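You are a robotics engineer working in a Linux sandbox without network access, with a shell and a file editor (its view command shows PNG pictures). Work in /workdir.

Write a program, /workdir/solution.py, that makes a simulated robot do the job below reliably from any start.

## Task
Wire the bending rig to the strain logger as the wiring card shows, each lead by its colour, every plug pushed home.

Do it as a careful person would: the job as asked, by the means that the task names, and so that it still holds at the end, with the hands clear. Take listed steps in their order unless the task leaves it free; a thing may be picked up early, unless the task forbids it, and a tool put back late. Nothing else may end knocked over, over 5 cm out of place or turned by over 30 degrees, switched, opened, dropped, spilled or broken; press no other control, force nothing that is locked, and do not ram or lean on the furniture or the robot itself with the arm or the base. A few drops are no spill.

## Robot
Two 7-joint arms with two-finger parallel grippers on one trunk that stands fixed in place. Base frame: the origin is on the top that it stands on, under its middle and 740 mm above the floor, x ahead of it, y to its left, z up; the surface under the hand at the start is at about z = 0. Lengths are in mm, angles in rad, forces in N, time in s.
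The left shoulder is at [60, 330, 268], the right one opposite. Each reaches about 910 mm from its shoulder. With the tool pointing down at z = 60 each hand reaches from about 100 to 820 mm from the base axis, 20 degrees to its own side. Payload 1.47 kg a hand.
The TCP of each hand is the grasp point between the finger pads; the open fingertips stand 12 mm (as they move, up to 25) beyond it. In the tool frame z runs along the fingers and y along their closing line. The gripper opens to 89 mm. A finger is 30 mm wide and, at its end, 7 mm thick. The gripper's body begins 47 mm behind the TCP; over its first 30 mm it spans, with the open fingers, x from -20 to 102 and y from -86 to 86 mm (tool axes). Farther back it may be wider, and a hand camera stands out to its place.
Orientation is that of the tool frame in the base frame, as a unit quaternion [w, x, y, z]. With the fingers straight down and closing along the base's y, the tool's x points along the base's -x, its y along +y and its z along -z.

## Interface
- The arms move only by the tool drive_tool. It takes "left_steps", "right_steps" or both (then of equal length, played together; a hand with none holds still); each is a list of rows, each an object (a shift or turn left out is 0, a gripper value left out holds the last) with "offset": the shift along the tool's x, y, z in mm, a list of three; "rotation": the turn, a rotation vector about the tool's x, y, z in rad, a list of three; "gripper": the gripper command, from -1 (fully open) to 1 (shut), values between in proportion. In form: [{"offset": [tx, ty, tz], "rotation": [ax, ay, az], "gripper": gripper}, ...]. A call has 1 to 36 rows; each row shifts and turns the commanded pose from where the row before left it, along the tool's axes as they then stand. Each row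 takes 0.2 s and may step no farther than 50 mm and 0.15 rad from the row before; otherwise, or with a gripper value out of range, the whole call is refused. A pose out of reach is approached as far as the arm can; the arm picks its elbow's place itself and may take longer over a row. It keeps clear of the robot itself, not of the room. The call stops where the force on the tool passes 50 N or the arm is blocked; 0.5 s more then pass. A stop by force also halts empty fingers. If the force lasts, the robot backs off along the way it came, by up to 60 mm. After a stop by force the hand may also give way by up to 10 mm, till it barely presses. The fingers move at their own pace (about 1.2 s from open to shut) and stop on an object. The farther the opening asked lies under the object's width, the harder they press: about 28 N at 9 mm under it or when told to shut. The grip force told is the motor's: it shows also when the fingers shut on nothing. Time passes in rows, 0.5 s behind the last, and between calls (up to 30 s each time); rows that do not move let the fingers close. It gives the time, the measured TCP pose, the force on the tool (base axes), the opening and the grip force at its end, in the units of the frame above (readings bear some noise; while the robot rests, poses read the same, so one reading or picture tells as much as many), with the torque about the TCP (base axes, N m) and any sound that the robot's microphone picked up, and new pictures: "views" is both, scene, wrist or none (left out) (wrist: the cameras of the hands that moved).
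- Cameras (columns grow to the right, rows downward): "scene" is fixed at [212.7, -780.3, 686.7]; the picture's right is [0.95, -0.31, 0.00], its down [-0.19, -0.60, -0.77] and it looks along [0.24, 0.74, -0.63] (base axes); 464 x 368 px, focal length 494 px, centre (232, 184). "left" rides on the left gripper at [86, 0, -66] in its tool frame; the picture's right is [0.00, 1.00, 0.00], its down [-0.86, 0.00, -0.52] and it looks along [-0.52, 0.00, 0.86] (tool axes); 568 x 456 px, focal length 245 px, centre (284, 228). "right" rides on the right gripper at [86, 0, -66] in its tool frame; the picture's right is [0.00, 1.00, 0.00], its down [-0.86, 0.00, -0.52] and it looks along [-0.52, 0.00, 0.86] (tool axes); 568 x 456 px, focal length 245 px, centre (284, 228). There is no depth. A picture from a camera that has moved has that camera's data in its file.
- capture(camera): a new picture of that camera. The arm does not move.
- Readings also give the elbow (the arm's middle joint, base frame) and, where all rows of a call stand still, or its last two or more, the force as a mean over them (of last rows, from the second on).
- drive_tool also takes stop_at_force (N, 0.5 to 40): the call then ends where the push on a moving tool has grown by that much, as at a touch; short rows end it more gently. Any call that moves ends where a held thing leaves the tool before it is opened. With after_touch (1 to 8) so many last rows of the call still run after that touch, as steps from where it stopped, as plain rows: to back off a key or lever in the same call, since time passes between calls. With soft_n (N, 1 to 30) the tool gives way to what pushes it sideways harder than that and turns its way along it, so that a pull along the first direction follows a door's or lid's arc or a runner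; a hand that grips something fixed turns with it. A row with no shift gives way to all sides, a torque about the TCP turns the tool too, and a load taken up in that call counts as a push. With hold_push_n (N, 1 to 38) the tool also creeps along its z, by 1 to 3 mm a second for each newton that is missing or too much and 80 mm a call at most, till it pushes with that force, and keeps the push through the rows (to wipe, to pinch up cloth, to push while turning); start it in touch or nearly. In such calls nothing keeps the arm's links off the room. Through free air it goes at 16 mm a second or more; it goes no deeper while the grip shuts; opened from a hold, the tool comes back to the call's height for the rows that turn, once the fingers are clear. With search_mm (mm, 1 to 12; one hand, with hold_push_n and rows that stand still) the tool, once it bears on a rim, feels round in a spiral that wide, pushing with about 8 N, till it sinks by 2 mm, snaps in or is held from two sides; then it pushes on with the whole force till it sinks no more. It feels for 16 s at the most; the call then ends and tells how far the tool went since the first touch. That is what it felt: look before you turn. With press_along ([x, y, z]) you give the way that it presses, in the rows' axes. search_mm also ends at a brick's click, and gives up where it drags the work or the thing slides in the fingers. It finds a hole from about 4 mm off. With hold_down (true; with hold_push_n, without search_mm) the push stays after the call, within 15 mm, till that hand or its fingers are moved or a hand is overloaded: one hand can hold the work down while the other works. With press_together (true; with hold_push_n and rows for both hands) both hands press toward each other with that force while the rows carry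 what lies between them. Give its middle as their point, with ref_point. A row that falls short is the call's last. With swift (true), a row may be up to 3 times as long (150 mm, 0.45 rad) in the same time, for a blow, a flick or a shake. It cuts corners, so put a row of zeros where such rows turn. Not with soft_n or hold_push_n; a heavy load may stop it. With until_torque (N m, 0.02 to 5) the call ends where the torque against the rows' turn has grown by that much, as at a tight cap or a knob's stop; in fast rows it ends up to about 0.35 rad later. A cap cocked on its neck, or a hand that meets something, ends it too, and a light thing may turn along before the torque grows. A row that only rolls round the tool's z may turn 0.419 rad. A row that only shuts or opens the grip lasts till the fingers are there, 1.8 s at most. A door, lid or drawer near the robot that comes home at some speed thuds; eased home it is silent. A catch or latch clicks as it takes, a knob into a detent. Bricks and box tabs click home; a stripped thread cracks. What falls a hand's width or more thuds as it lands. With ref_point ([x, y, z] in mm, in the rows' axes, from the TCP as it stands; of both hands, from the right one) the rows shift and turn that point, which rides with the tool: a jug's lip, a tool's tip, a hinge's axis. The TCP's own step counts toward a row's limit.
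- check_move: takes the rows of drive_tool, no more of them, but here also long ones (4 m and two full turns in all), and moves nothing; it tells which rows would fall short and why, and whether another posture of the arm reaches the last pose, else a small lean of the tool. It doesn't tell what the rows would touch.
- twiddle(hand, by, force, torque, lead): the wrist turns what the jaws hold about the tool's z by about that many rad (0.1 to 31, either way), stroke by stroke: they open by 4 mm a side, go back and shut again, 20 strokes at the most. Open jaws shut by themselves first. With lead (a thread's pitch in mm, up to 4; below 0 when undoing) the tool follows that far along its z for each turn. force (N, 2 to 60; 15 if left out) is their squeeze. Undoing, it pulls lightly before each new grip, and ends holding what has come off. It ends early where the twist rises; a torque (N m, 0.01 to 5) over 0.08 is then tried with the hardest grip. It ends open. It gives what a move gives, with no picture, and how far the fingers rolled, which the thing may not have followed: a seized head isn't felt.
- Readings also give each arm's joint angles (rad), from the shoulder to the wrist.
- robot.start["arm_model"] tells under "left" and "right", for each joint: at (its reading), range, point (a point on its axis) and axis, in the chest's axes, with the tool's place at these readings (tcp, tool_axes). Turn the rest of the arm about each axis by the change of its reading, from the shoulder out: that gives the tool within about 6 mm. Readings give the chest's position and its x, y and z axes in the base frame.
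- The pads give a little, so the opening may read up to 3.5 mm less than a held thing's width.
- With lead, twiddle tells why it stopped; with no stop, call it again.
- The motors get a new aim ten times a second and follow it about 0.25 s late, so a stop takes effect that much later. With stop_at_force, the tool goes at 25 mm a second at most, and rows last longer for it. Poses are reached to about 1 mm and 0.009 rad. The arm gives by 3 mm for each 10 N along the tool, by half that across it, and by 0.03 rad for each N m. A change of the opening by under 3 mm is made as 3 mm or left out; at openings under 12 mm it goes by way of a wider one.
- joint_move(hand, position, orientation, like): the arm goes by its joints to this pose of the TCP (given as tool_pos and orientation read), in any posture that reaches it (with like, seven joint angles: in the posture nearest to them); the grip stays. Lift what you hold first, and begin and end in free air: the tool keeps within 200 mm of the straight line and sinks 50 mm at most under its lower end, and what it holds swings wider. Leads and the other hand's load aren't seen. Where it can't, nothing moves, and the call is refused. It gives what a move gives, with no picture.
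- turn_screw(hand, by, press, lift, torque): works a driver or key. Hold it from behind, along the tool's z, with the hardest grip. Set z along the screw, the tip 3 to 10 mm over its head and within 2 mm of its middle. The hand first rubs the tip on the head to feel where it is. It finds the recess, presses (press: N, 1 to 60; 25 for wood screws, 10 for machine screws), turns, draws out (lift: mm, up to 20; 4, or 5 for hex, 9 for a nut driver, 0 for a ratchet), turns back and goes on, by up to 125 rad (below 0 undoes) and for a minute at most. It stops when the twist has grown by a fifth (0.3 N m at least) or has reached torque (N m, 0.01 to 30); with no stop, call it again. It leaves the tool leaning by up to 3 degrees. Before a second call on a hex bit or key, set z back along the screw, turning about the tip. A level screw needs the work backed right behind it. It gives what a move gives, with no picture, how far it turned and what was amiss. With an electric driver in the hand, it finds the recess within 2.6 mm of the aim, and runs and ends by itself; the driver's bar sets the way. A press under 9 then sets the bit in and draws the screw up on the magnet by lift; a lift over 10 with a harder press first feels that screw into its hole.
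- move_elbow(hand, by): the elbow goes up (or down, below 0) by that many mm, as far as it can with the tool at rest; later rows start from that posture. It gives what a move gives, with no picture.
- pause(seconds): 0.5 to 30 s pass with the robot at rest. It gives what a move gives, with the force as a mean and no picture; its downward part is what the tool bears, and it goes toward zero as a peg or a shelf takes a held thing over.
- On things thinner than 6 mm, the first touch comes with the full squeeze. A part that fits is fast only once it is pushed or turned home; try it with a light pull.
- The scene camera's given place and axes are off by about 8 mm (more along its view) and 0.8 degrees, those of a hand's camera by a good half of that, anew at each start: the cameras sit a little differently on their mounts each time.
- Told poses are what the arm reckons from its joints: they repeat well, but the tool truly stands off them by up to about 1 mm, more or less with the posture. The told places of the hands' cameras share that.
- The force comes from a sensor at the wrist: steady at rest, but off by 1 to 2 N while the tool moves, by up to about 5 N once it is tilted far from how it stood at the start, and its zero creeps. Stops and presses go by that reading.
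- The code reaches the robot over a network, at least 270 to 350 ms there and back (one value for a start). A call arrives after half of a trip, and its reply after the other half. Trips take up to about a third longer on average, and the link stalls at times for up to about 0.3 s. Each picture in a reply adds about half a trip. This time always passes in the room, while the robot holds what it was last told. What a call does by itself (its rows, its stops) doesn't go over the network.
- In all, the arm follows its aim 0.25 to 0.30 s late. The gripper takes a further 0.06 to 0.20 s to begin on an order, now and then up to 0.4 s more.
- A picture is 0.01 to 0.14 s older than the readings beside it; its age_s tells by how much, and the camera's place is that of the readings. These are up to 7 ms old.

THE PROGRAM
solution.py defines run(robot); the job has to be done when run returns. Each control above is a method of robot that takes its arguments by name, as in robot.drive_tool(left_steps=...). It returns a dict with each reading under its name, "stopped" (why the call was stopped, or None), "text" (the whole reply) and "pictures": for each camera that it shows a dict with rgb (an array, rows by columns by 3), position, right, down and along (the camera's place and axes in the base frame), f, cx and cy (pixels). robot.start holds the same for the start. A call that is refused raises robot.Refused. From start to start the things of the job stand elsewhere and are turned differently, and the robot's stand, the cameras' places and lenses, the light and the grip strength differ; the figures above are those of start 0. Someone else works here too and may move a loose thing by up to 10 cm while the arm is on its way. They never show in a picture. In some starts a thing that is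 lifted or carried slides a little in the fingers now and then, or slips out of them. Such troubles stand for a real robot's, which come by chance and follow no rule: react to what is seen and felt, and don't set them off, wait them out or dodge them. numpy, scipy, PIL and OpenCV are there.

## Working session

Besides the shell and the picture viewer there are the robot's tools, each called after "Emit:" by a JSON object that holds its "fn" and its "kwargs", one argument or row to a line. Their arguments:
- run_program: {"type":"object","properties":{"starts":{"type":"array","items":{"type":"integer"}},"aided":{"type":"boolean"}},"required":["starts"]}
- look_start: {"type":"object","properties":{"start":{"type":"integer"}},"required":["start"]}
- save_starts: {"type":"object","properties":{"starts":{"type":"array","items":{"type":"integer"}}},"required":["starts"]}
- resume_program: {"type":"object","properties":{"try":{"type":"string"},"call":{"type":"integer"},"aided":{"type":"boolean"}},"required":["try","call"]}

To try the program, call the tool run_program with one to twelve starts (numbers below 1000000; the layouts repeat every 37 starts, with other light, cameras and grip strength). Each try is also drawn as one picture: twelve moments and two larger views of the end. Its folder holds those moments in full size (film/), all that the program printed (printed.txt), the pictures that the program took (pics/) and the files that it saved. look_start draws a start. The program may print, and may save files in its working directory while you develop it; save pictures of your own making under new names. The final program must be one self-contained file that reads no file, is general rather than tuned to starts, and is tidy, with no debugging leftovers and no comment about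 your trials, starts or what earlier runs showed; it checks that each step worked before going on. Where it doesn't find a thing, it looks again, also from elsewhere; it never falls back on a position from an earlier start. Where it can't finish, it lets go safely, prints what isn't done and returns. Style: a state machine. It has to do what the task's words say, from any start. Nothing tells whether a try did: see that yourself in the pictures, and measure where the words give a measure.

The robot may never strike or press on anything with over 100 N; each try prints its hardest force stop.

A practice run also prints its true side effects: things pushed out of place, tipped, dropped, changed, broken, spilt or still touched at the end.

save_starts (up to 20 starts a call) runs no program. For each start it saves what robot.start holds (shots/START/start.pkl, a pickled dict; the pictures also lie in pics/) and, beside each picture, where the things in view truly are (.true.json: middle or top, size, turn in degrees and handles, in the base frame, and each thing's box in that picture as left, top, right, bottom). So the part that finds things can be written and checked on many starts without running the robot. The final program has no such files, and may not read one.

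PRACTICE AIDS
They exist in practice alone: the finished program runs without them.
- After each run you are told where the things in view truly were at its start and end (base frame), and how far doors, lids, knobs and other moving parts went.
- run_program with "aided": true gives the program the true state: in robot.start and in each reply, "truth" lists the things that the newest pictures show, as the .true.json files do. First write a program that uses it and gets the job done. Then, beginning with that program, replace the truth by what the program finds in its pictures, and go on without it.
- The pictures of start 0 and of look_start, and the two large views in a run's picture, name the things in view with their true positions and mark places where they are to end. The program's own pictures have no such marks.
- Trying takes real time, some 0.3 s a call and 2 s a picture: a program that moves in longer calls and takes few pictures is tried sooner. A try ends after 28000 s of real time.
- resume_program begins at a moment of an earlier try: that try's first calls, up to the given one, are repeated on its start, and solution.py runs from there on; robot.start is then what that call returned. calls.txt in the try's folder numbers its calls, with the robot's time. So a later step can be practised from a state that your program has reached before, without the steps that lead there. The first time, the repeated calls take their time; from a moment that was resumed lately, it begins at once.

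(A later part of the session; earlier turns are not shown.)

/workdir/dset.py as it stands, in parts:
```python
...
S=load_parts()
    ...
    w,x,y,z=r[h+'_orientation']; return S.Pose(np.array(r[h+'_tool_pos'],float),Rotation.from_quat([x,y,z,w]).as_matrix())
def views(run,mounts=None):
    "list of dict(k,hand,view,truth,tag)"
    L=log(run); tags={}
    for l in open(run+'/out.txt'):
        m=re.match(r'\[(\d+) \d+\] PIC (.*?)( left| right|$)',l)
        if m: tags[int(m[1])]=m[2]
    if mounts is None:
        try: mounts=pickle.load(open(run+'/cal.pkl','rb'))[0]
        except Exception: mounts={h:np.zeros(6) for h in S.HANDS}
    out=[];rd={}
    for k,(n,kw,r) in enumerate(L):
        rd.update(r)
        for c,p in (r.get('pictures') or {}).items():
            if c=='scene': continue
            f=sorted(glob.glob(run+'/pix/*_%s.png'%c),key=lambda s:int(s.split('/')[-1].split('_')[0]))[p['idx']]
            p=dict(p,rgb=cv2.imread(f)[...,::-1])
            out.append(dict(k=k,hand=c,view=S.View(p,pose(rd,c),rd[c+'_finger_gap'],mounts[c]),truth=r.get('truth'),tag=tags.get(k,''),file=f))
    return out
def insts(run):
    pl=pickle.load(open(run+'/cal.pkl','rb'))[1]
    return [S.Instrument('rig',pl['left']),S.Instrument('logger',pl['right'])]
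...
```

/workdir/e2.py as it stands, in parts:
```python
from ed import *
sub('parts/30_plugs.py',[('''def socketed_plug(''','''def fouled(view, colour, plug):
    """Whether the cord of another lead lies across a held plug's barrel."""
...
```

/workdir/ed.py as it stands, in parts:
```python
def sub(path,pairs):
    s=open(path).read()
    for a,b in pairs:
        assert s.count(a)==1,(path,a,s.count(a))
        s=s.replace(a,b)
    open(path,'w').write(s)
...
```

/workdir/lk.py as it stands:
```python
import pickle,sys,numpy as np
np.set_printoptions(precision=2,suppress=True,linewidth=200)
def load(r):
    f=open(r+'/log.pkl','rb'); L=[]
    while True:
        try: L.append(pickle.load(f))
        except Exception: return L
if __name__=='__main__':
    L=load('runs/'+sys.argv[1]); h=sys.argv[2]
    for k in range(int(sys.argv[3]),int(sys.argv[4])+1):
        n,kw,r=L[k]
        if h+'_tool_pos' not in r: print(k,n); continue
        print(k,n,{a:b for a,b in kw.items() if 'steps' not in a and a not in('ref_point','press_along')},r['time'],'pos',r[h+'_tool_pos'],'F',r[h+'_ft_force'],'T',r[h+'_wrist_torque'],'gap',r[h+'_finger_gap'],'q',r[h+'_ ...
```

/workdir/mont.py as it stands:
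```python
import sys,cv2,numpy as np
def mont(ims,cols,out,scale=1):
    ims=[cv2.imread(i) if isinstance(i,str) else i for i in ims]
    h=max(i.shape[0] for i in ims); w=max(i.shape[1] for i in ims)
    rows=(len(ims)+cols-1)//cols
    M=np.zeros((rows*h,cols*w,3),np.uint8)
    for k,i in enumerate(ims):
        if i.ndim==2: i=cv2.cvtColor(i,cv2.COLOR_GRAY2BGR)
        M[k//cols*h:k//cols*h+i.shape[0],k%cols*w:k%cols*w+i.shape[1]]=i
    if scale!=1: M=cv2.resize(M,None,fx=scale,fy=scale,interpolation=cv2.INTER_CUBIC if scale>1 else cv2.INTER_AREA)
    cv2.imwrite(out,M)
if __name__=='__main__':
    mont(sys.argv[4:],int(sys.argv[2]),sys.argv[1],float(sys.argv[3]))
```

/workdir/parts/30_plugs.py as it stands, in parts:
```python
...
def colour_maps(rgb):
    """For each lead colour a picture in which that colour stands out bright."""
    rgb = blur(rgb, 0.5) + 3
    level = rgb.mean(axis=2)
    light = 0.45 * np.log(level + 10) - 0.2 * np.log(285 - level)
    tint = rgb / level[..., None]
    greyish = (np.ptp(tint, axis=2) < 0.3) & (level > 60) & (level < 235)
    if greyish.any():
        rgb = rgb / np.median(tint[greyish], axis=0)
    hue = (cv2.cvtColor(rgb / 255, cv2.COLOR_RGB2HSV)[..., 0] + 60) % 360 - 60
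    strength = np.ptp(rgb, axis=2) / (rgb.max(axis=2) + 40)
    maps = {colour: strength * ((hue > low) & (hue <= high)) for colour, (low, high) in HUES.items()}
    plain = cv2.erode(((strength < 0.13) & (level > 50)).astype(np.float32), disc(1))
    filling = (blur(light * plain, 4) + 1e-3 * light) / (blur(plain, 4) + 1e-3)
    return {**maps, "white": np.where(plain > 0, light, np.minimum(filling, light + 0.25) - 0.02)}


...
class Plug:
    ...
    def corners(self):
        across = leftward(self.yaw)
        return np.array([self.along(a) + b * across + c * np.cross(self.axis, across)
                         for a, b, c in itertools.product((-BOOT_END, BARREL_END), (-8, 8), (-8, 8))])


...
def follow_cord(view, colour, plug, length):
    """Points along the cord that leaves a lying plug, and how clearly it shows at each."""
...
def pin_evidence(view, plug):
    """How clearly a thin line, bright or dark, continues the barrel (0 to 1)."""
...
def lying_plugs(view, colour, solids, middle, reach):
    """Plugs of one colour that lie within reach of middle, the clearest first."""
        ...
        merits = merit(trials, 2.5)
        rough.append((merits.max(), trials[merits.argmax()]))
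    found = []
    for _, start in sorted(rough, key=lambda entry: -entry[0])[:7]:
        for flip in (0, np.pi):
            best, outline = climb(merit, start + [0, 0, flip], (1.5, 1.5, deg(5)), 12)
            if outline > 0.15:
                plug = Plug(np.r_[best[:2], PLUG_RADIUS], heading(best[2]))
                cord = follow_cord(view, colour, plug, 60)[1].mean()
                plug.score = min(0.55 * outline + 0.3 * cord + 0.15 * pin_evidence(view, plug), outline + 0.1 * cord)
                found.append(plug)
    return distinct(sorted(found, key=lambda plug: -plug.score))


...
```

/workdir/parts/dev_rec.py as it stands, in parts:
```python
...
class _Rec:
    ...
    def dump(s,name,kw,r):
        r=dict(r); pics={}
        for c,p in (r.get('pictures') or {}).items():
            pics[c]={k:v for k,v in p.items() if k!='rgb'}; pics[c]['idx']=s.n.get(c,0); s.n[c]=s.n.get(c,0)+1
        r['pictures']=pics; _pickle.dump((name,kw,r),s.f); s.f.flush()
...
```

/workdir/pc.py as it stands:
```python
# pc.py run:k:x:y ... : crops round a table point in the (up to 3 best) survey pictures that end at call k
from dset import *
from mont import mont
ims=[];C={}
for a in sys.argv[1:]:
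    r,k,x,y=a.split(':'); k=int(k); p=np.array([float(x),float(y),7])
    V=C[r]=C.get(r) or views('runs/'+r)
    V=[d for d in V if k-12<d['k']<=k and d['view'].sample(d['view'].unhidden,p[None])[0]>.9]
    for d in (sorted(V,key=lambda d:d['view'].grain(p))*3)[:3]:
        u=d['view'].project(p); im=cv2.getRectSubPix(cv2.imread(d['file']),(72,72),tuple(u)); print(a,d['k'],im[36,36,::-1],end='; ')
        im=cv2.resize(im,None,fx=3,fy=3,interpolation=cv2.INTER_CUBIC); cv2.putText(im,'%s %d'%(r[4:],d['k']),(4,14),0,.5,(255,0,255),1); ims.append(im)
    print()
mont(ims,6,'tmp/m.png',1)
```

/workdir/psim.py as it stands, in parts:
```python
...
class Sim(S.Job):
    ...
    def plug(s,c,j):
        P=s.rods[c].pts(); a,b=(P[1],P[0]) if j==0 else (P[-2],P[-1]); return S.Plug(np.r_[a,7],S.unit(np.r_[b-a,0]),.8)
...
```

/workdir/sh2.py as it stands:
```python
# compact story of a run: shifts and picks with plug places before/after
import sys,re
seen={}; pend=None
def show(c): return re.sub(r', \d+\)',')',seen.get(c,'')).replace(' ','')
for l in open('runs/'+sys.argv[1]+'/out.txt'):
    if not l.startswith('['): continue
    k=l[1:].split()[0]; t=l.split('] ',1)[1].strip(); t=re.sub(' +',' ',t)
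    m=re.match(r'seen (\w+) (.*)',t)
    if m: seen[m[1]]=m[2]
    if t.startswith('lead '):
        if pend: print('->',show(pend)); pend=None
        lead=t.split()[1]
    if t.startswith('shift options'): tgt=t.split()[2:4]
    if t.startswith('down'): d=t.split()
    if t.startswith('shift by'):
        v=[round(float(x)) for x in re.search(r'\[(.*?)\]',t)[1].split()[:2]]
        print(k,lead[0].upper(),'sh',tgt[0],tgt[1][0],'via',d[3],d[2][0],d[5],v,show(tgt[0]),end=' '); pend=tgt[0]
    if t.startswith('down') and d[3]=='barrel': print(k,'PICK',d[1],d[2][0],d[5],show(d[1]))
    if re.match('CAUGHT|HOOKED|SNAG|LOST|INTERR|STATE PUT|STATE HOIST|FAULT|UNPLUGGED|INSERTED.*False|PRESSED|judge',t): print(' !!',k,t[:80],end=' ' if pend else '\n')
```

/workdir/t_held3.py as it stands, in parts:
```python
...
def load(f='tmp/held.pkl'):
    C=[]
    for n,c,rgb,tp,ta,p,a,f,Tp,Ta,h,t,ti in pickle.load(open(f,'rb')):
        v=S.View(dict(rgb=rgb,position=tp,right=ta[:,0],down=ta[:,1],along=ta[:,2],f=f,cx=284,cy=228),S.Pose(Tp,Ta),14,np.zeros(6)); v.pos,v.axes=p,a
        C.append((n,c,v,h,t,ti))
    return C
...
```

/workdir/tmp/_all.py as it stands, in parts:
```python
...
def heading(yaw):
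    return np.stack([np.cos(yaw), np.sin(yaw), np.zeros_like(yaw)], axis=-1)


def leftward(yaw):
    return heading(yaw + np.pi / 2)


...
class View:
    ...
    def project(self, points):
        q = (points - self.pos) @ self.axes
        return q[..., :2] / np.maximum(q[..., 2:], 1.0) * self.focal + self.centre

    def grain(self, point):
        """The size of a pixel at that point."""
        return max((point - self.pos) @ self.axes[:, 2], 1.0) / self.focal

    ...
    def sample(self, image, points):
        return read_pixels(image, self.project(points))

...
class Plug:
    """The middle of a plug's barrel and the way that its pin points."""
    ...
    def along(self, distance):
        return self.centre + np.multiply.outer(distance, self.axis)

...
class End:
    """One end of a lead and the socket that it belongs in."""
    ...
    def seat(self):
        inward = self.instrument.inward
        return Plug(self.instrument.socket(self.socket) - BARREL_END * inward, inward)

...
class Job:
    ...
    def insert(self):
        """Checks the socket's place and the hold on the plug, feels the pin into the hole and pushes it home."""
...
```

View /workdir/tmp/m.png

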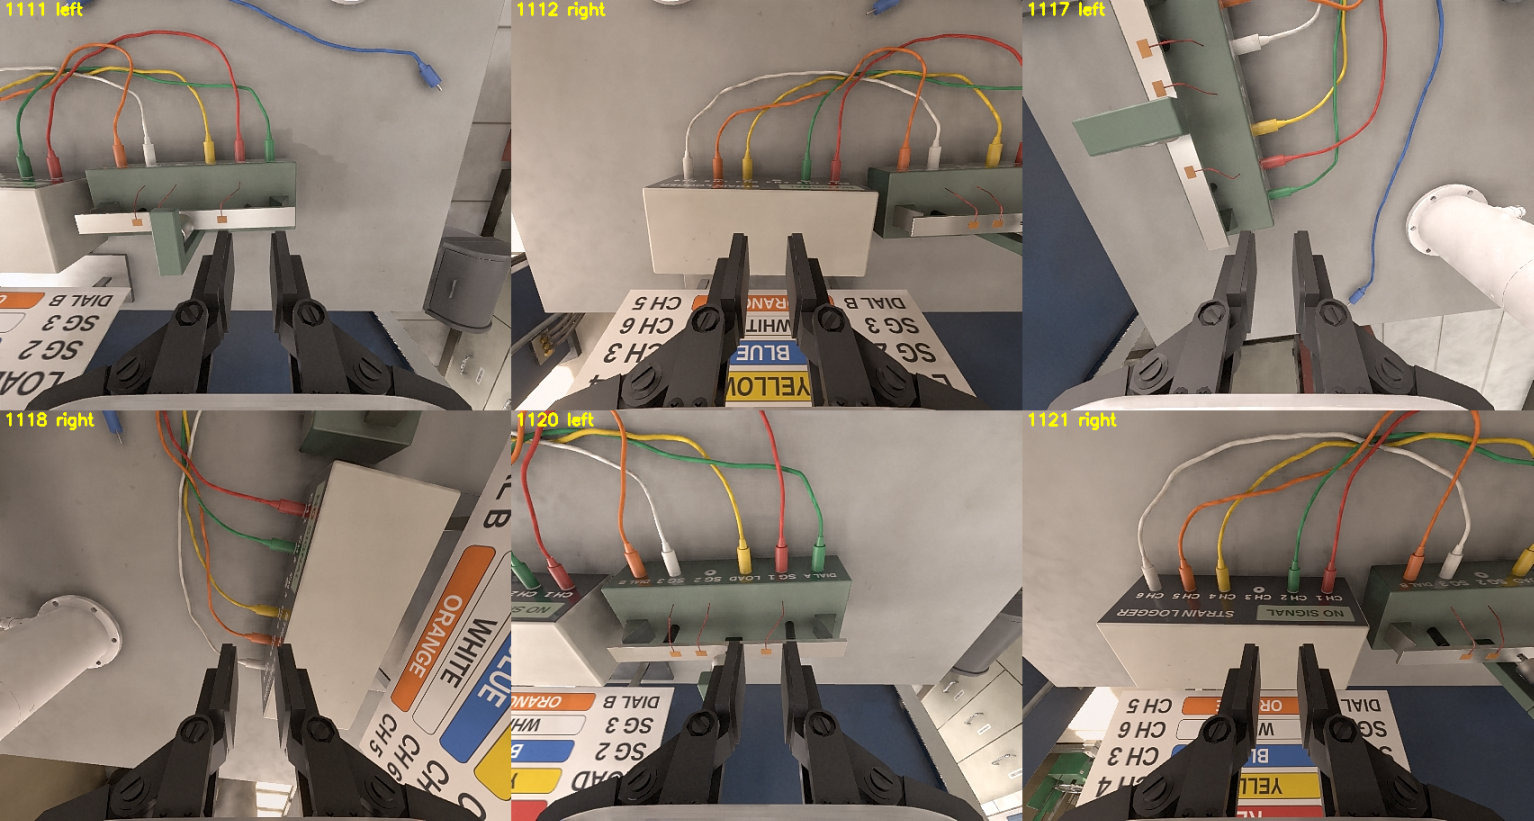

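```bash
cd /workdir && python3 - <<'EOF'
s=open('dset.py').read()
s=s.replace("def views(run,mounts=None):","def views(run,mounts=None,ks=None):").replace("            if c=='scene': continue\n","            if c=='scene' or ks is not None and k not in ks: continue\n")
open('dset.py','w').write(s)
s=open('pc.py').read().replace("V=C[r]=C.get(r) or views('runs/'+r)","V=views('runs/'+r,ks=range(k-11,k+1))")
open('pc.py','w').write(s)
EOF
python3 pc.py 032_start45:65:340:300 032_start38:593:238:-121 032_start38:714:238:-121 032_start47:88:330:253 032_start47:88:300:256 032_start47:116:370:-256 032_start49:483:317:-10 032_start38:474:304:276 032_start44:153:278:-167 032_start40:252:318:-73 | sed 's/032_start//g'
```

```text
45:65:340:300 64 [255 234 178]; 45:65:340:300 57 [255 228 171]; 45:65:340:300 54 [255 244 189]; 
38:593:238:-121 593 [120  61  27]; 38:593:238:-121 590 [243 162  84]; 38:593:238:-121 583 [111  58  13]; 
38:714:238:-121 714 [130  60  24]; 38:714:238:-121 711 [255 172 102]; 38:714:238:-121 705 [116  56  22]; 
47:88:330:253 81 [88 86 82]; 47:88:330:253 87 [97 96 92]; 47:88:330:253 84 [96 93 89]; 
47:88:300:256 87 [155 152 146]; 47:88:300:256 81 [104  99  87]; 47:88:300:256 84 [129 125 117]; 
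47:116:370:-256 110 [161 150 145]; 47:116:370:-256 116 [254 254 254]; 47:116:370:-256 113 [255 255 255]; 
49:483:317:-10 480 [220 121  76]; 49:483:317:-10 483 [205 114  64]; 49:483:317:-10 482 [ 44 102  69]; 
38:474:304:276 473 [60 89 57]; 38:474:304:276 467 [ 74 116  73]; 38:474:304:276 464 [62 99 62]; 
44:153:278:-167 149 [ 69  87 137]; 44:153:278:-167 150 [ 51  73 126]; 44:153:278:-167 149 [ 69  87 137]; 
40:252:318:-73 249 [ 49 102  71]; 40:252:318:-73 252 [ 53 109  78]; 40:252:318:-73 251 [ 93 141 118]; 
```

View /workdir/tmp/m.png

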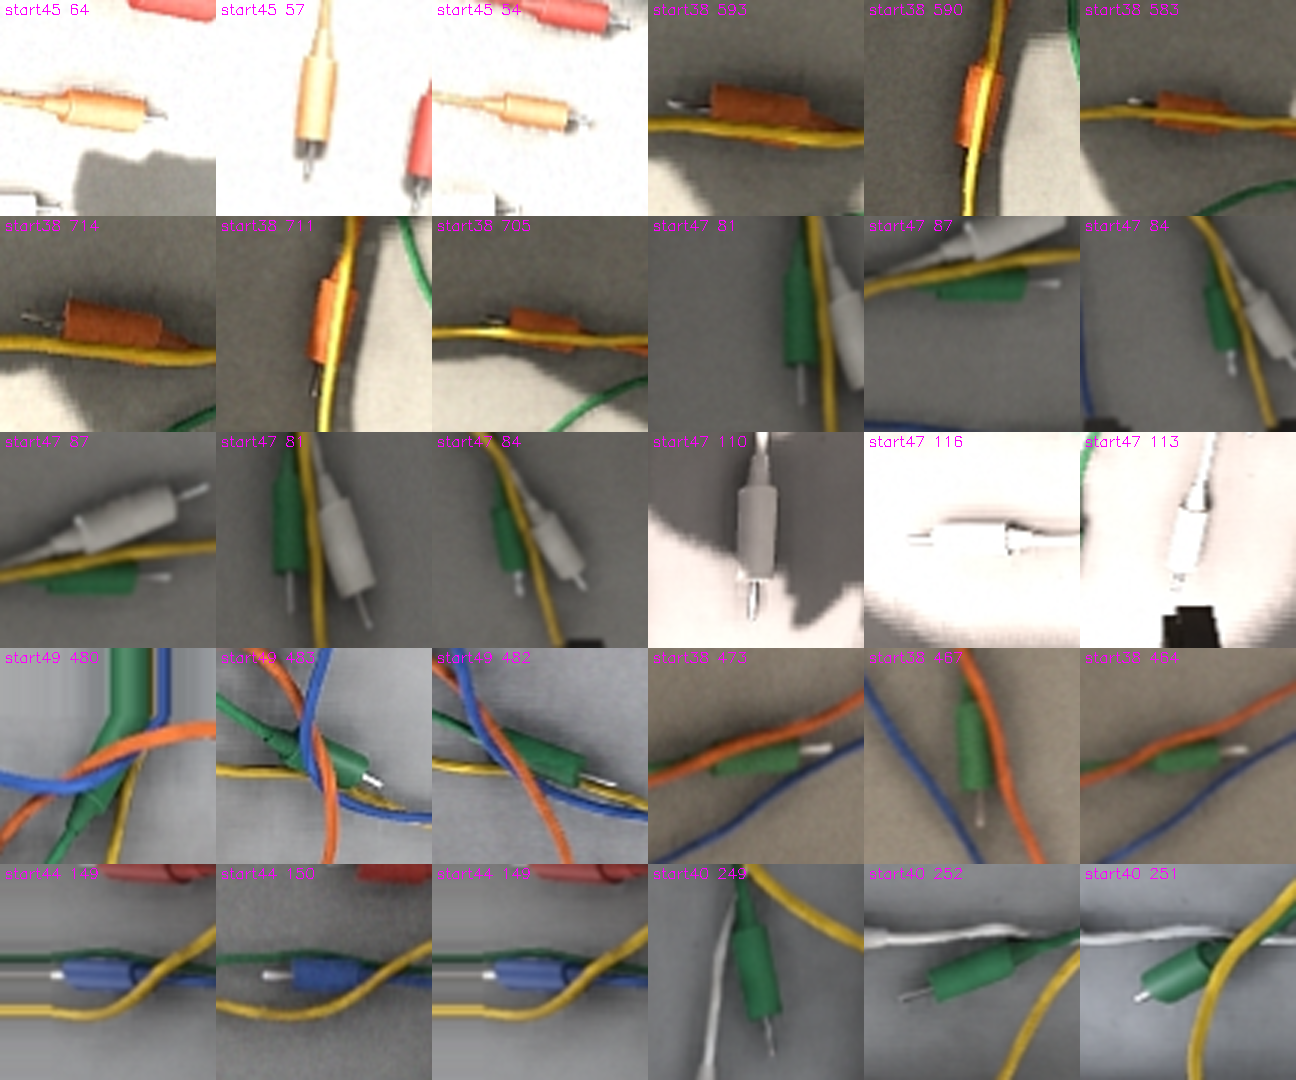

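```bash
cd /workdir && cat > tmp/q.py <<'EOF'
import sys; sys.path.insert(0,'.')
from dset import *
import collections
D=collections.defaultdict(list)
for r in sorted(glob.glob('runs/032_*')):
    seen=collections.defaultdict(list)
    for l in open(r+'/out.txt'):
        m=re.match(r'\[(\d+) \d+\] seen (\w+) (.*)',l)
        if m: seen[int(m[1])]+=[(m[2],p) for p in eval(m[3]) if p and p[3]>70]
    if r.endswith('45'):
        for k in (65,95,132): seen[k].append(('orange',(340,300,83,99)))
    for k,ps in list(seen.items())[:25]:
        for d in views(r,ks=range(k-11,k+1)):
            if d['tag']!='survey': continue
            v=d['view']
            for c,p in ps:
                P=S.Plug(np.r_[p[:2],7.],S.heading(np.radians(p[2]))).along(np.array([-7,0,7.]))
                if v.sample(v.unhidden,P).min()>.99 and v.grain(P[1])<1.7 and np.linalg.norm((P[1]-v.pos)[:2])<250:
                    x=v.sample(v.rgb,P)
                    if np.ptp(x,axis=0).max()<25: D[c].append(x.mean(0))
pickle.dump(dict(D),open('tmp/cols.pkl','wb'))
for c in S.HUES:
    X=np.array(D[c]); X=X[np.argsort(X.sum(1))]; Y=X[X.max(1)>215]
    print(c,len(X),len(Y),*[tuple(int(a) for a in x) for x in X[np.linspace(0,len(X)-len(Y)-1,5).astype(int)]],'|',*[tuple(int(a) for a in x) for x in Y[np.linspace(0,len(Y)-1,min(len(Y),14)).astype(int)]])
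EOF
python3 tmp/q.py
```

```text
red 709 111 (97, 35, 30) (146, 51, 41) (160, 56, 47) (160, 67, 67) (211, 86, 83) | (219, 84, 70) (216, 90, 87) (234, 91, 77) (241, 95, 81) (225, 109, 94) (248, 107, 91) (255, 120, 103) (254, 163, 147) (254, 166, 152) (254, 168, 155) (254, 173, 158) (255, 174, 163) (255, 185, 172) (255, 196, 183)
orange 716 117 (131, 60, 30) (150, 78, 44) (168, 87, 48) (194, 93, 48) (202, 116, 76) | (220, 101, 51) (220, 110, 58) (223, 111, 57) (222, 115, 64) (215, 119, 76) (234, 118, 67) (234, 122, 71) (220, 128, 84) (225, 130, 85) (227, 131, 87) (234, 135, 85) (254, 161, 95) (254, 232, 170) (254, 251, 200)
yellow 310 92 (95, 74, 31) (172, 130, 34) (198, 151, 34) (197, 165, 55) (216, 177, 50) | (217, 165, 37) (216, 165, 49) (216, 177, 50) (216, 178, 65) (217, 179, 67) (217, 182, 70) (235, 192, 57) (240, 186, 61) (245, 190, 63) (231, 198, 83) (235, 201, 93) (254, 243, 133) (254, 246, 181) (255, 255, 221)
green 682 65 (36, 72, 43) (57, 100, 61) (65, 112, 68) (77, 128, 82) (124, 211, 148) | (114, 216, 136) (124, 217, 151) (131, 225, 158) (119, 245, 164) (155, 218, 162) (152, 221, 167) (149, 229, 168) (155, 230, 172) (131, 254, 179) (164, 236, 180) (182, 240, 191) (195, 243, 205) (204, 254, 211) (241, 255, 252)
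blue 591 95 (45, 52, 75) (57, 75, 119) (60, 83, 137) (66, 95, 165) (111, 146, 217) | (102, 145, 218) (124, 156, 221) (134, 168, 232) (134, 175, 250) (149, 183, 251) (166, 191, 240) (155, 207, 254) (165, 214, 255) (173, 219, 254) (174, 226, 254) (179, 227, 254) (203, 218, 252) (215, 246, 255) (242, 254, 255)
```

```bash
cd /workdir && cp -r parts tmp/parts_032 && cat ed.py && python3 - <<'EOF'
from ed import *
sub('parts/30_plugs.py','''    greyish = (np.ptp(tint, axis=2) < 0.3) & (level > 60) & (level < 235)
''','''    greyish = (np.ptp(tint, axis=2) < 0.3) & (level > 60) & (level < 235)
    bleached = (rgb[..., 0] > 250) & (rgb[..., 2] > 0.62 * rgb[..., 1])     # in full sun orange turns yellow
''')
sub('parts/30_plugs.py','''    strength = np.ptp(rgb''','''    hue[bleached & (hue < 55)] *= 0.66
    strength = np.ptp(rgb''')
EOF
cat > t_det2.py <<'EOF'
import os; os.environ['OMP_NUM_THREADS']=os.environ['OPENBLAS_NUM_THREADS']='1'
from dset import *
import collections
from multiprocessing import Pool
W={'green':(0,1),'red':(1,0),'yellow':(2,3),'blue':(3,2),'white':(4,5),'orange':(5,4)}
def one(r):
    cv2.setNumThreads(1); I=insts(r); seen=collections.defaultdict(dict); out=[]
    for l in open(r+'/out.txt'):
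        m=re.match(r'\[(\d+) \d+\] seen (\w+) (.*)',l)
        if m: seen[int(m[1])][m[2]]=eval(m[3])
    K=list(seen)
    for n,k in enumerate(K):
        if n%2 and all(p and p[3]>=66 for ps in seen[k].values() for p in ps): continue
        solids=[c for i in I for c in i.corners()]+[S.End(c,i,s,'').seat().corners() for c in W if len(seen[k].get(c,[]))<2 for i,s in zip(I,W[c])]
        for d in views(r,ks=range(k-13,k+1)):
            if d['tag']!='survey' or n and d['k']<=K[n-1]: continue
            v=d['view']
            for c in seen[k]:
                good=[p for p in seen[k][c] if p and p[3]>=66]; sure=len(good)==len(seen[k][c])
                if not sure: good+=[p for j in K[max(n-4,0):n+6] for p in seen[j].get(c,[]) if p and p[3]>=66]
                for f in S.lying_plugs(v,c,solids,v.pos,380):
                    if f.score<.4: continue
                    back=S.follow_cord(v,c,S.Plug(f.along(4),-f.axis),60)[1].mean()
                    out.append(dict(r=r[9:],k=d['k'],c=c,p=f.centre[:2],s=f.score,back=back,sure=sure,true=any(np.hypot(*(f.centre[:2]-p[:2]))<14 for p in good),px=v.project(f.centre),file=d['file'],
                      burnt=(v.sample(v.rgb,f.centre+np.outer([-13,13],S.leftward(f.yaw))).min(-1)>245).mean()))
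    return out
if __name__=='__main__':
    O=sum(Pool(2).map(one,sorted(glob.glob('runs/%s_*'%sys.argv[1])),1),[]); pickle.dump(O,open('tmp/det2.pkl','wb'))
EOF
timeout 570 python3 t_det2.py 032; python3 - <<'EOF'
import pickle,numpy as np
np.set_printoptions(precision=2,suppress=True,linewidth=200)
O=pickle.load(open('/workdir/tmp/det2.pkl','rb'))
for w in (0,1):
    X=[o for o in O if (o['c']=='white')==w]
    T=[o for o in X if o['true']]; F=[o for o in X if not o['true'] and o['s']>.45]
    print('white' if w else 'col',len(T),'true back',np.percentile([o['back'] for o in T],[50,90,97,99,100]),'false',len(F),np.percentile([o['back'] for o in F],[5,10,25,50,75]))
    for o in sorted(F,key=lambda o:-o['s'])[:22]: print('  ',o['r'],o['k'],o['c'],o['p'].round(),'%.2f back %.2f'%(o['s'],o['back']),o['sure'],o['burnt'])
EOF
```

```text
def sub(path,pairs):
    s=open(path).read()
    for a,b in pairs:
        assert s.count(a)==1,(path,a,s.count(a))
        s=s.replace(a,b)
    open(path,'w').write(s)
def between(path,a,b,new):
    s=open(path).read(); i=s.index(a); j=s.index(b,i+1) if b else len(s)
    open(path,'w').write(s[:i]+new+s[j:])
col 3086 true back [0.05 0.22 0.3  0.3  0.57] false 821 [0.   0.   0.05 0.16 0.64]
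   start45 477 yellow [339. 306.] 0.67 back 0.00 True 1.0
   start50 257 orange [ 614. -201.] 0.66 back 0.05 True 0.0
   start50 500 orange [ 614. -201.] 0.65 back 0.03 True 0.0
   start45 664 yellow [338. 303.] 0.65 back 0.00 True 1.0
   start40 252 green [318. -73.] 0.65 back 0.01 False 0.0
   start45 361 yellow [338. 307.] 0.64 back 0.00 True 0.5
   start50 230 orange [ 621. -196.] 0.64 back 0.19 True 0.0
   start50 442 orange [ 615. -201.] 0.64 back 0.04 True 0.0
   start50 494 orange [ 620. -195.] 0.63 back 0.12 True 0.0
   start50 251 orange [ 620. -196.] 0.63 back 0.13 True 0.0
   start50 107 orange [ 620. -196.] 0.63 back 0.26 True 0.0
   start45 648 yellow [337. 305.] 0.63 back 0.00 True 1.0
   start40 277 green [319. -74.] 0.63 back 0.00 False 0.0
   start45 85 yellow [341. 295.] 0.63 back 0.00 True 1.0
   start50 54 orange [ 619. -195.] 0.62 back 0.17 True 0.0
   start45 594 yellow [338. 308.] 0.62 back 0.00 True 1.0
   start50 300 orange [ 620. -196.] 0.62 back 0.23 True 0.0
   start50 385 orange [ 620. -196.] 0.62 back 0.19 True 0.0
   start45 560 yellow [338. 307.] 0.62 back 0.00 True 1.0
   start50 210 orange [ 620. -196.] 0.62 back 0.18 True 0.0
   start40 1031 orange [260. 359.] 0.62 back 0.00 True 0.0
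   start45 125 yellow [343. 304.] 0.61 back 0.00 True 1.0
white 485 true back [0.08 0.26 0.3  0.35 0.53] false 418 [0.03 0.05 0.1  0.17 0.33]
   start40 413 white [304. -53.] 0.68 back 0.61 True 0.0
   start45 963 white [436. 368.] 0.68 back 0.12 True 0.0
   start45 884 white [279. -32.] 0.67 back 0.28 True 0.0
   start45 1105 white [ 410. -100.] 0.65 back 0.68 True 0.0
   start45 165 white [412. 252.] 0.65 back 0.15 False 0.0
   start45 1016 white [272. -69.] 0.65 back 0.44 True 0.0
   start45 215 white [420. 479.] 0.65 back 0.18 False 0.0
   start40 365 white [305. -53.] 0.65 back 0.68 True 0.0
   start45 188 white [420. 259.] 0.65 back 0.67 False 0.0
   start49 559 white [261. -32.] 0.65 back 0.09 True 0.0
   start45 939 white [436. 369.] 0.65 back 0.15 True 0.0
   start47 291 white [313. 159.] 0.65 back 0.04 True 0.0
   start45 131 white [415. 260.] 0.65 back 0.16 False 0.0
   start40 540 white [304. -57.] 0.65 back 0.75 True 0.0
   start45 907 white [279. -30.] 0.64 back 0.27 False 0.0
   start45 1181 white [ 377. -131.] 0.64 back 0.74 True 0.0
   start47 297 white [313. 159.] 0.64 back 0.03 True 0.0
   start45 1136 white [ 400. -140.] 0.64 back 0.19 True 0.0
   start49 609 white [277. -64.] 0.64 back 0.44 True 0.0
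   start40 375 white [309. -51.] 0.64 back 0.58 True 0.0
   start45 1127 white [ 379. -136.] 0.64 back 0.77 True 0.0
   start40 372 white [304. -63.] 0.64 back 0.46 True 0.0Traceback (most recent call last):
  File "<stdin>", line 2, in <module>
TypeError: sub() takes 2 positional arguments but 3 were given
```

```bash
cd /workdir && python3 - <<'EOF'
from ed import *
sub('parts/30_plugs.py',[('''    greyish = (np.ptp(tint, axis=2) < 0.3) & (level > 60) & (level < 235)
''','''    greyish = (np.ptp(tint, axis=2) < 0.3) & (level > 60) & (level < 235)
    bleached = (rgb[..., 0] > 250) & (rgb[..., 2] > 0.62 * rgb[..., 1])     # in full sun orange turns yellow
'''),('''    strength = np.ptp(rgb''','''    hue[bleached & (hue < 55)] *= 0.66
    strength = np.ptp(rgb'''),
('''                cord = follow_cord(view, colour, plug, 60)[1].mean()
                plug.score = min(0.55 * outline + 0.3 * cord + 0.15 * pin_evidence(view, plug), outline + 0.1 * cord)
''','''                cord, beyond = (follow_cord(view, colour, each, 60)[1].mean()
                                for each in (plug, Plug(plug.along(4), -plug.axis)))
                plug.score = (min(0.55 * outline + 0.3 * cord + 0.15 * pin_evidence(view, plug), outline + 0.1 * cord)
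                              - 0.5 * max(beyond - 0.33, 0))
''')])
import pickle,numpy as np,cv2
from mont import mont
O=pickle.load(open('tmp/det2.pkl','rb')); ims=[]; got=[]
for o in sorted(O,key=lambda o:-o['s']):
    if o['c']=='white' and not o['true'] and o['back']<.45 and not any(g['r']==o['r'] and np.hypot(*(g['p']-o['p']))<25 for g in got):
        got.append(o); im=cv2.resize(cv2.getRectSubPix(cv2.imread(o['file']),(72,72),tuple(o['px'])),None,fx=3,fy=3,interpolation=cv2.INTER_CUBIC); cv2.putText(im,'%s %d %.2f'%(o['r'][5:],o['k'],o['s']),(4,14),0,.5,(255,0,255),1); ims.append(im)
mont(ims[:18],6,'tmp/m.png')
EOF
```

```text
(no output)
```

View /workdir/tmp/m.png

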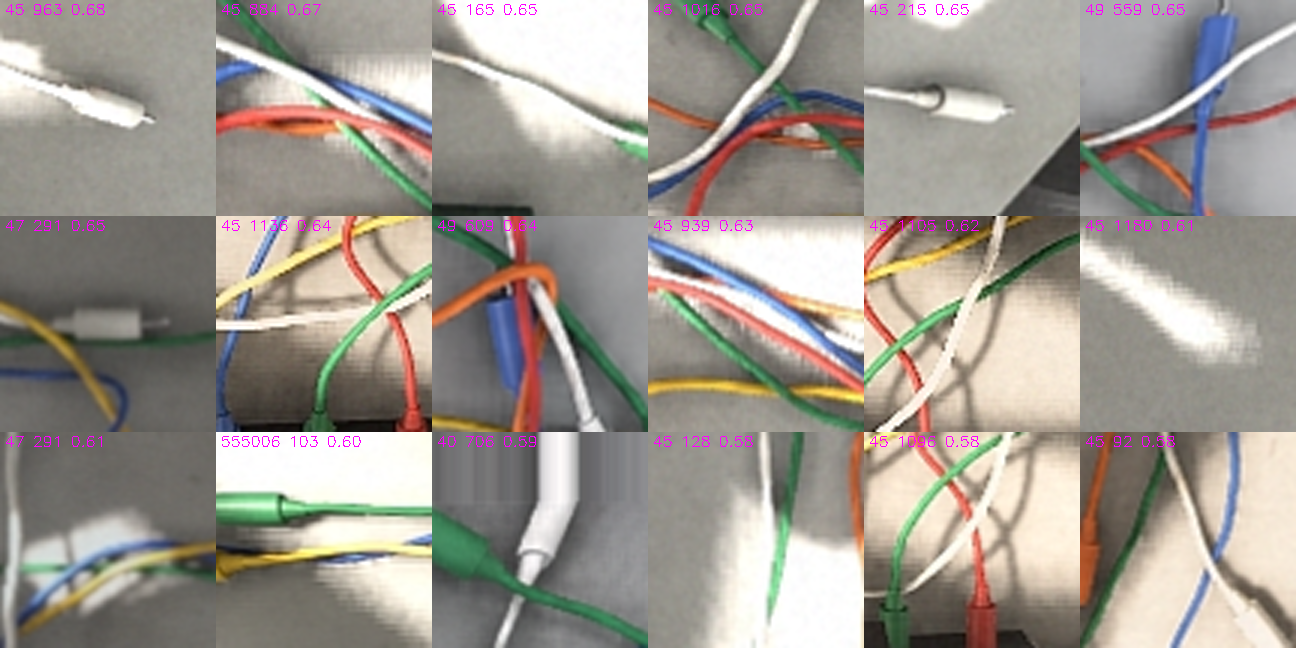

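```bash
cd /workdir && python3 lk.py 032_start52 right 172 180 q | cut -c1-260; python3 lk.py 032_start40 right 873 880 q | cut -c1-260; grep -h INTERRUPTED runs/032_start{52,40}/out.txt | cut -c1-420; python3 lk.py 032_start40 left 93 97 | cut -c1-260; python3 lk.py 032_start40 left 876 877 | cut -c1-260
```

```text
172 check_move
173 drive_tool {'stop_at_force': 9.0} 304.4 pos [328.2, -90.2, 74.2] F [-0.3, -0.1, -0.5] T [0.02, -0.03, 0.01] gap 13.9 q [-1.787, 0.059, 2.534, 2.59, -0.15, 0.651, -0.782] 
174 drive_tool {'stop_at_force': 9.0} 325.6 pos [251.4, -50.6, 569.8] F [-0.1, 0.0, -0.7] T [-0.02, -0.01, 0.0] gap 13.9 q [-1.541, 0.134, 2.62, 1.107, -0.073, 2.154, -0.536] 
175 capture
176 drive_tool {'stop_at_force': 9.0} 351.1 pos [266.8, -394.6, 103.2] F [-0.1, 0.0, 0.0] T [-0.02, -0.01, 0.01] gap 13.9 q [-2.114, 2.012, 1.993, 2.943, -1.319, 2.122, -1.04] 
177 drive_tool {} 352.4 pos [267.0, -394.6, 103.3] F [-0.2, -0.2, -0.2] T [0.01, -0.01, 0.01] gap 13.9 q [-2.112, 2.011, 1.993, 2.943, -1.319, 2.122, -1.04] 
178 capture
179 drive_tool {'stop_at_force': 4.0} 353.9 pos [266.9, -394.6, 103.3] F [0.1, 0.0, -0.1] T [-0.03, 0.02, 0.01] gap 13.9 q [-2.112, 2.011, 1.993, 2.943, -1.319, 2.122, -1.04] 
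180 drive_tool {} 355.6 pos [267.0, -394.6, 103.2] F [-0.1, -0.1, 0.1] T [0.01, -0.01, 0.02] gap 22.4 q [-2.112, 2.011, 1.993, 2.943, -1.319, 2.122, -1.04] 
873 drive_tool {} 1869.7 pos [294.5, -400.5, 26.9] F [-0.1, -0.1, -0.6] T [0.0, -0.02, 0.0] gap 13.7 q [-2.281, 0.84, 1.745, 2.925, -1.269, 0.953, -0.567] 
874 drive_tool {} 1871.0 pos [294.5, -400.4, 33.9] F [0.0, -0.1, -0.6] T [0.0, -0.03, -0.01] gap 13.7 q [-2.307, 0.86, 1.787, 2.927, -1.239, 0.979, -0.583] 
875 check_move
876 check_move
877 drive_tool {'stop_at_force': 9.0} 1875.4 pos [290.3, -376.5, 73.7] F [0.0, -0.3, -0.6] T [0.02, -0.03, 0.0] gap 13.7 q [-2.351, 0.995, 2.025, 2.946, -1.063, 1.145, -0.572] 
878 capture
879 drive_tool {'stop_at_force': 4.0} 1879.5 pos [290.6, -376.5, 73.8] F [0.0, -0.4, -0.4] T [0.04, -0.02, 0.0] gap 13.7 q [-2.351, 0.993, 2.023, 2.946, -1.063, 1.145, -0.572] 
880 drive_tool {} 1881.2 pos [290.6, -376.5, 73.8] F [0.0, -0.4, -0.4] T [0.04, -0.03, 0.0] gap 13.7 q [-2.351, 0.993, 2.023, 2.944, -1.063, 1.145, -0.572] 
[176 351] INTERRUPTED ["right hand out of reach, approached as far as the arm can: row 19 (row 19: the arm would meet the robot's body; short by 23.0 mm and 0.017 rad)"]
[877 1875] INTERRUPTED ["right hand out of reach, approached as far as the arm can: row 4 (row 4: the arm would meet the robot's body; short by 16.0 mm and 0.0 rad)"]
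93 drive_tool {} 151.9 pos [373.5, 256.7, 35.8] F [-0.8, 0.7, 2.9] T [-0.12, 0.0, -0.01] gap 30.0 q  
94 drive_tool {} 153.1 pos [373.3, 256.4, 41.0] F [-0.3, 0.4, -0.1] T [-0.08, -0.04, 0.0] gap 30.0 q  
95 drive_tool {'stop_at_force': 6} 158.6 pos [335.1, 323.8, 50.5] F [-0.3, 0.1, 0.2] T [-0.06, -0.05, -0.01] gap 30.0 q  stopped in row 21 (left hand): the force on the tool changed by as much as was asked; the commanded pose now lies on the row's line, as far
96 drive_tool {} 160.0 pos [347.9, 302.8, 47.3] F [-0.4, 0.6, 0.1] T [-0.09, -0.04, 0.0] gap 30.0 q  
97 capture
876 check_move
877 drive_tool {'stop_at_force': 9.0} 1875.4 pos [239.8, 7.2, 76.2] F [-1.4, 1.4, 1.2] T [-0.19, -0.2, 0.01] gap 13.7 q  
```

```bash
cd /workdir && for s in 44 47 555006; do echo; echo == $s;  python3 sh2.py 032_start$s | cut -c1-130 | grep -v "PICK.* 0\.[0-9]* "; done; awk -F'[][ ]' '$2>=0' runs/032_start555006/out.txt | grep -B3 "STATE PUT" | sed 's/  */ /g' | cut -c1-200
```

```text
== 44
 !! 0 FAULT plan [None, None, None, None, None, None]
69 Y sh yellow l via ends r 1.22 [-218, -159] [(480,196,70),(396,-320,-95)] -> [(418,-20,70),(176,-483,-114)]
94 G sh yellow l via ends l 1.72 [-210, 94] [(418,-20,70),(176,-483,-114)] -> [(204,78,88),(228,-412,-116)]
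118 W sh white l via ends l 1.66 [-82, 18] [(496,412,76),(372,-99,-106)] -> [(415,431,82),(375,-90,-103)]
141 W sh white r via ends r 1.0 [-24, -5] [(415,431,82),(375,-90,-103)] -> [(415,422,95),(351,-94,-104)]
238 G sh green r via cord r 2.94 [-19, 14] [(406,185,45),(267,-303,-95)] -> [(408,188,47),(252,-289,-91)]
 !! 286 INSERTED green left False [-4.5 0.7 -4.5]
 !! 315 PRESSED green left True 16.43
333 B sh blue r via ends r 1.4 [-16, -18] [(317,357,88),(280,-166,-93)] -> [(319,340,90),(264,-184,-97)]
415 O sh orange r via cord r 2.23 [166, -35] [(268,240,74),(158,-274,-101)] -> [(265,198,81),(314,-314,-101)]
441 O sh orange l via ends r 1.03 [22, -38] [(265,198,81),(314,-314,-101)] -> [(266,162,84),(336,-353,-90)]
461 O sh orange l via cord l 2.58 [-63, -13] [(266,162,84),(336,-353,-90)] -> [(270,141,71),(335,-347,-74)]
481 O sh orange l via cord l 2.22 [-63, 13] [(270,141,71),(335,-347,-74)] -> [(244,130,42),(328,-326,-73)]
 !! 544 INSERTED orange right False [-5.9 0.1 -0.7]
 !! 563 PRESSED orange right True 18.24
 !! 628 INSERTED red right False [-4.8 4.5 -5.3]
 !! 646 PRESSED red right True 15.62

== 47
 !! 0 FAULT plan [None, None, None, None, None, None]
70 Y sh yellow l via ends l 1.25 [-121, 88] [(413,251,88),(402,-274,-91)] -> [(296,342,98),(401,-169,-84)]
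98 Y sh yellow r via ends r 1.0 [-24, -5] [(296,342,98),(401,-169,-84)] -> [(299,342,97),(384,-174,-87)]
189 B sh blue l via ends l 1.0 [-24, 0] [(387,347,89),(294,-156,-79)] -> [(365,348,93),(294,-158,-80)]
281 W sh white l via cord l 2.74 [-155, -69] [(291,261,111),(372,-255,-90)] -> [(312,-96,-15),(398,-200,-76)]
307 W sh white l via cord l 2.1 [-138, 100] [(312,-96,-15),(398,-200,-76)] -> [(326,152,79),(319,-37,-7)]
335 W sh white l via cord l 2.26 [-44, 32] [(326,152,79),(319,-37,-7)] -> [(320,135,39),(339,-22,-1)]
359 W sh white l via cord l 2.14 [-17, 51] [(320,135,39),(339,-22,-1)] -> [(319,127,-17),(352,-14,1)]
380 PICK white l 2.54 [(319,127,-17),(352,-14,1)]
422 W sh white r via cord r 2.14 [-75, -130] [(347,-19,-1)] -> [(262,-166,-19)]
485 G sh green r via ends r 1.57 [24, 0] [(319,249,99),(309,-276,-92)] -> [(320,248,98),(334,-276,-91)]
530 G sh green r via ends r 1.6 [-33, -7] [(319,249,98),(334,-276,-91)] -> [(321,239,95),(302,-284,-92)]
551 PICK green r 1.49 [(321,239,95),(302,-284,-92)]
618 O sh orange r via ends r 1.36 [29, -33] [(197,223,91),(225,-303,-87)] -> [(199,187,94),(255,-336,-87)]
644 O sh orange r via ends l 1.16 [43, 48] [(199,187,94),(255,-336,-87)] -> [(242,234,92),(250,-291,-85)]
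735 R sh red r via ends r 2.13 [58, -26] [(108,168,98),(191,-352,-81)] -> [(113,129,100),(249,-381,-77)]

== 555006
 !! 0 FAULT plan [None, None, None, None, None, None]
68 W sh white r via cord r 2.7 [-166, 35] [(338,226,87),(384,-291,-72)] -> [(334,186,52),(325,-186,-30)]
94 W sh yellow r via ends r 1.36 [-105, -76] [(377,149,90),(357,-361,-69)] -> [(382,113,83),(306,-405,-83)]
118 W sh white r via cord r 2.14 [-53, 11] [(334,187,52),(323,-224,-35)] -> [(333,187,53),(267,-219,-39)]
204 B sh yellow l via ends l 1.37 [-43, 9] [(383,113,84),(306,-405,-84)] -> [(342,123,83),(306,-403,-89)]
288 Y sh yellow r via cord r 2.34 [29, -33] [(322,125,71),(292,-397,-87)] -> [(316,97,76),(301,-426,-100)]
376 G sh green r via ends r 1.53 [-16, -18] [(280,152,86),(275,-367,-71)] -> [(277,136,81),(258,-385,-73)]
400 G sh green r via ends r 1.23 [-7, -23] [(277,136,81),(258,-385,-73)] -> [(273,114,81),(252,-409,-76)]
424 G sh green r via ends r 1.3 [-7, -23] [(273,114,81),(252,-409,-76)] -> [(269,91,80),(246,-434,-79)]
509 O sh orange r via ends r 1.37 [44, 0] [(224,157,88),(212,-367,-85)] -> [(224,153,85),(256,-367,-84)]
 !! 558 STATE PUT_DOWN
614 R sh red r via ends r 1.72 [43, -48] [(155,122,86),(178,-403,-87)] -> [(154,72,94),(222,-451,-84)]
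[557 1026] STATE INSERT
[558 1026] PIC held orange left track True [ 0.7 -0.2 0. ] hold [-6.4 -0. 20.7] seen [-5.1 0.6 21.1] -6.32 0.5 gap 13.7 
[558 1026] fit orange False -10.33
[558 1026] STATE PUT_DOWN
```

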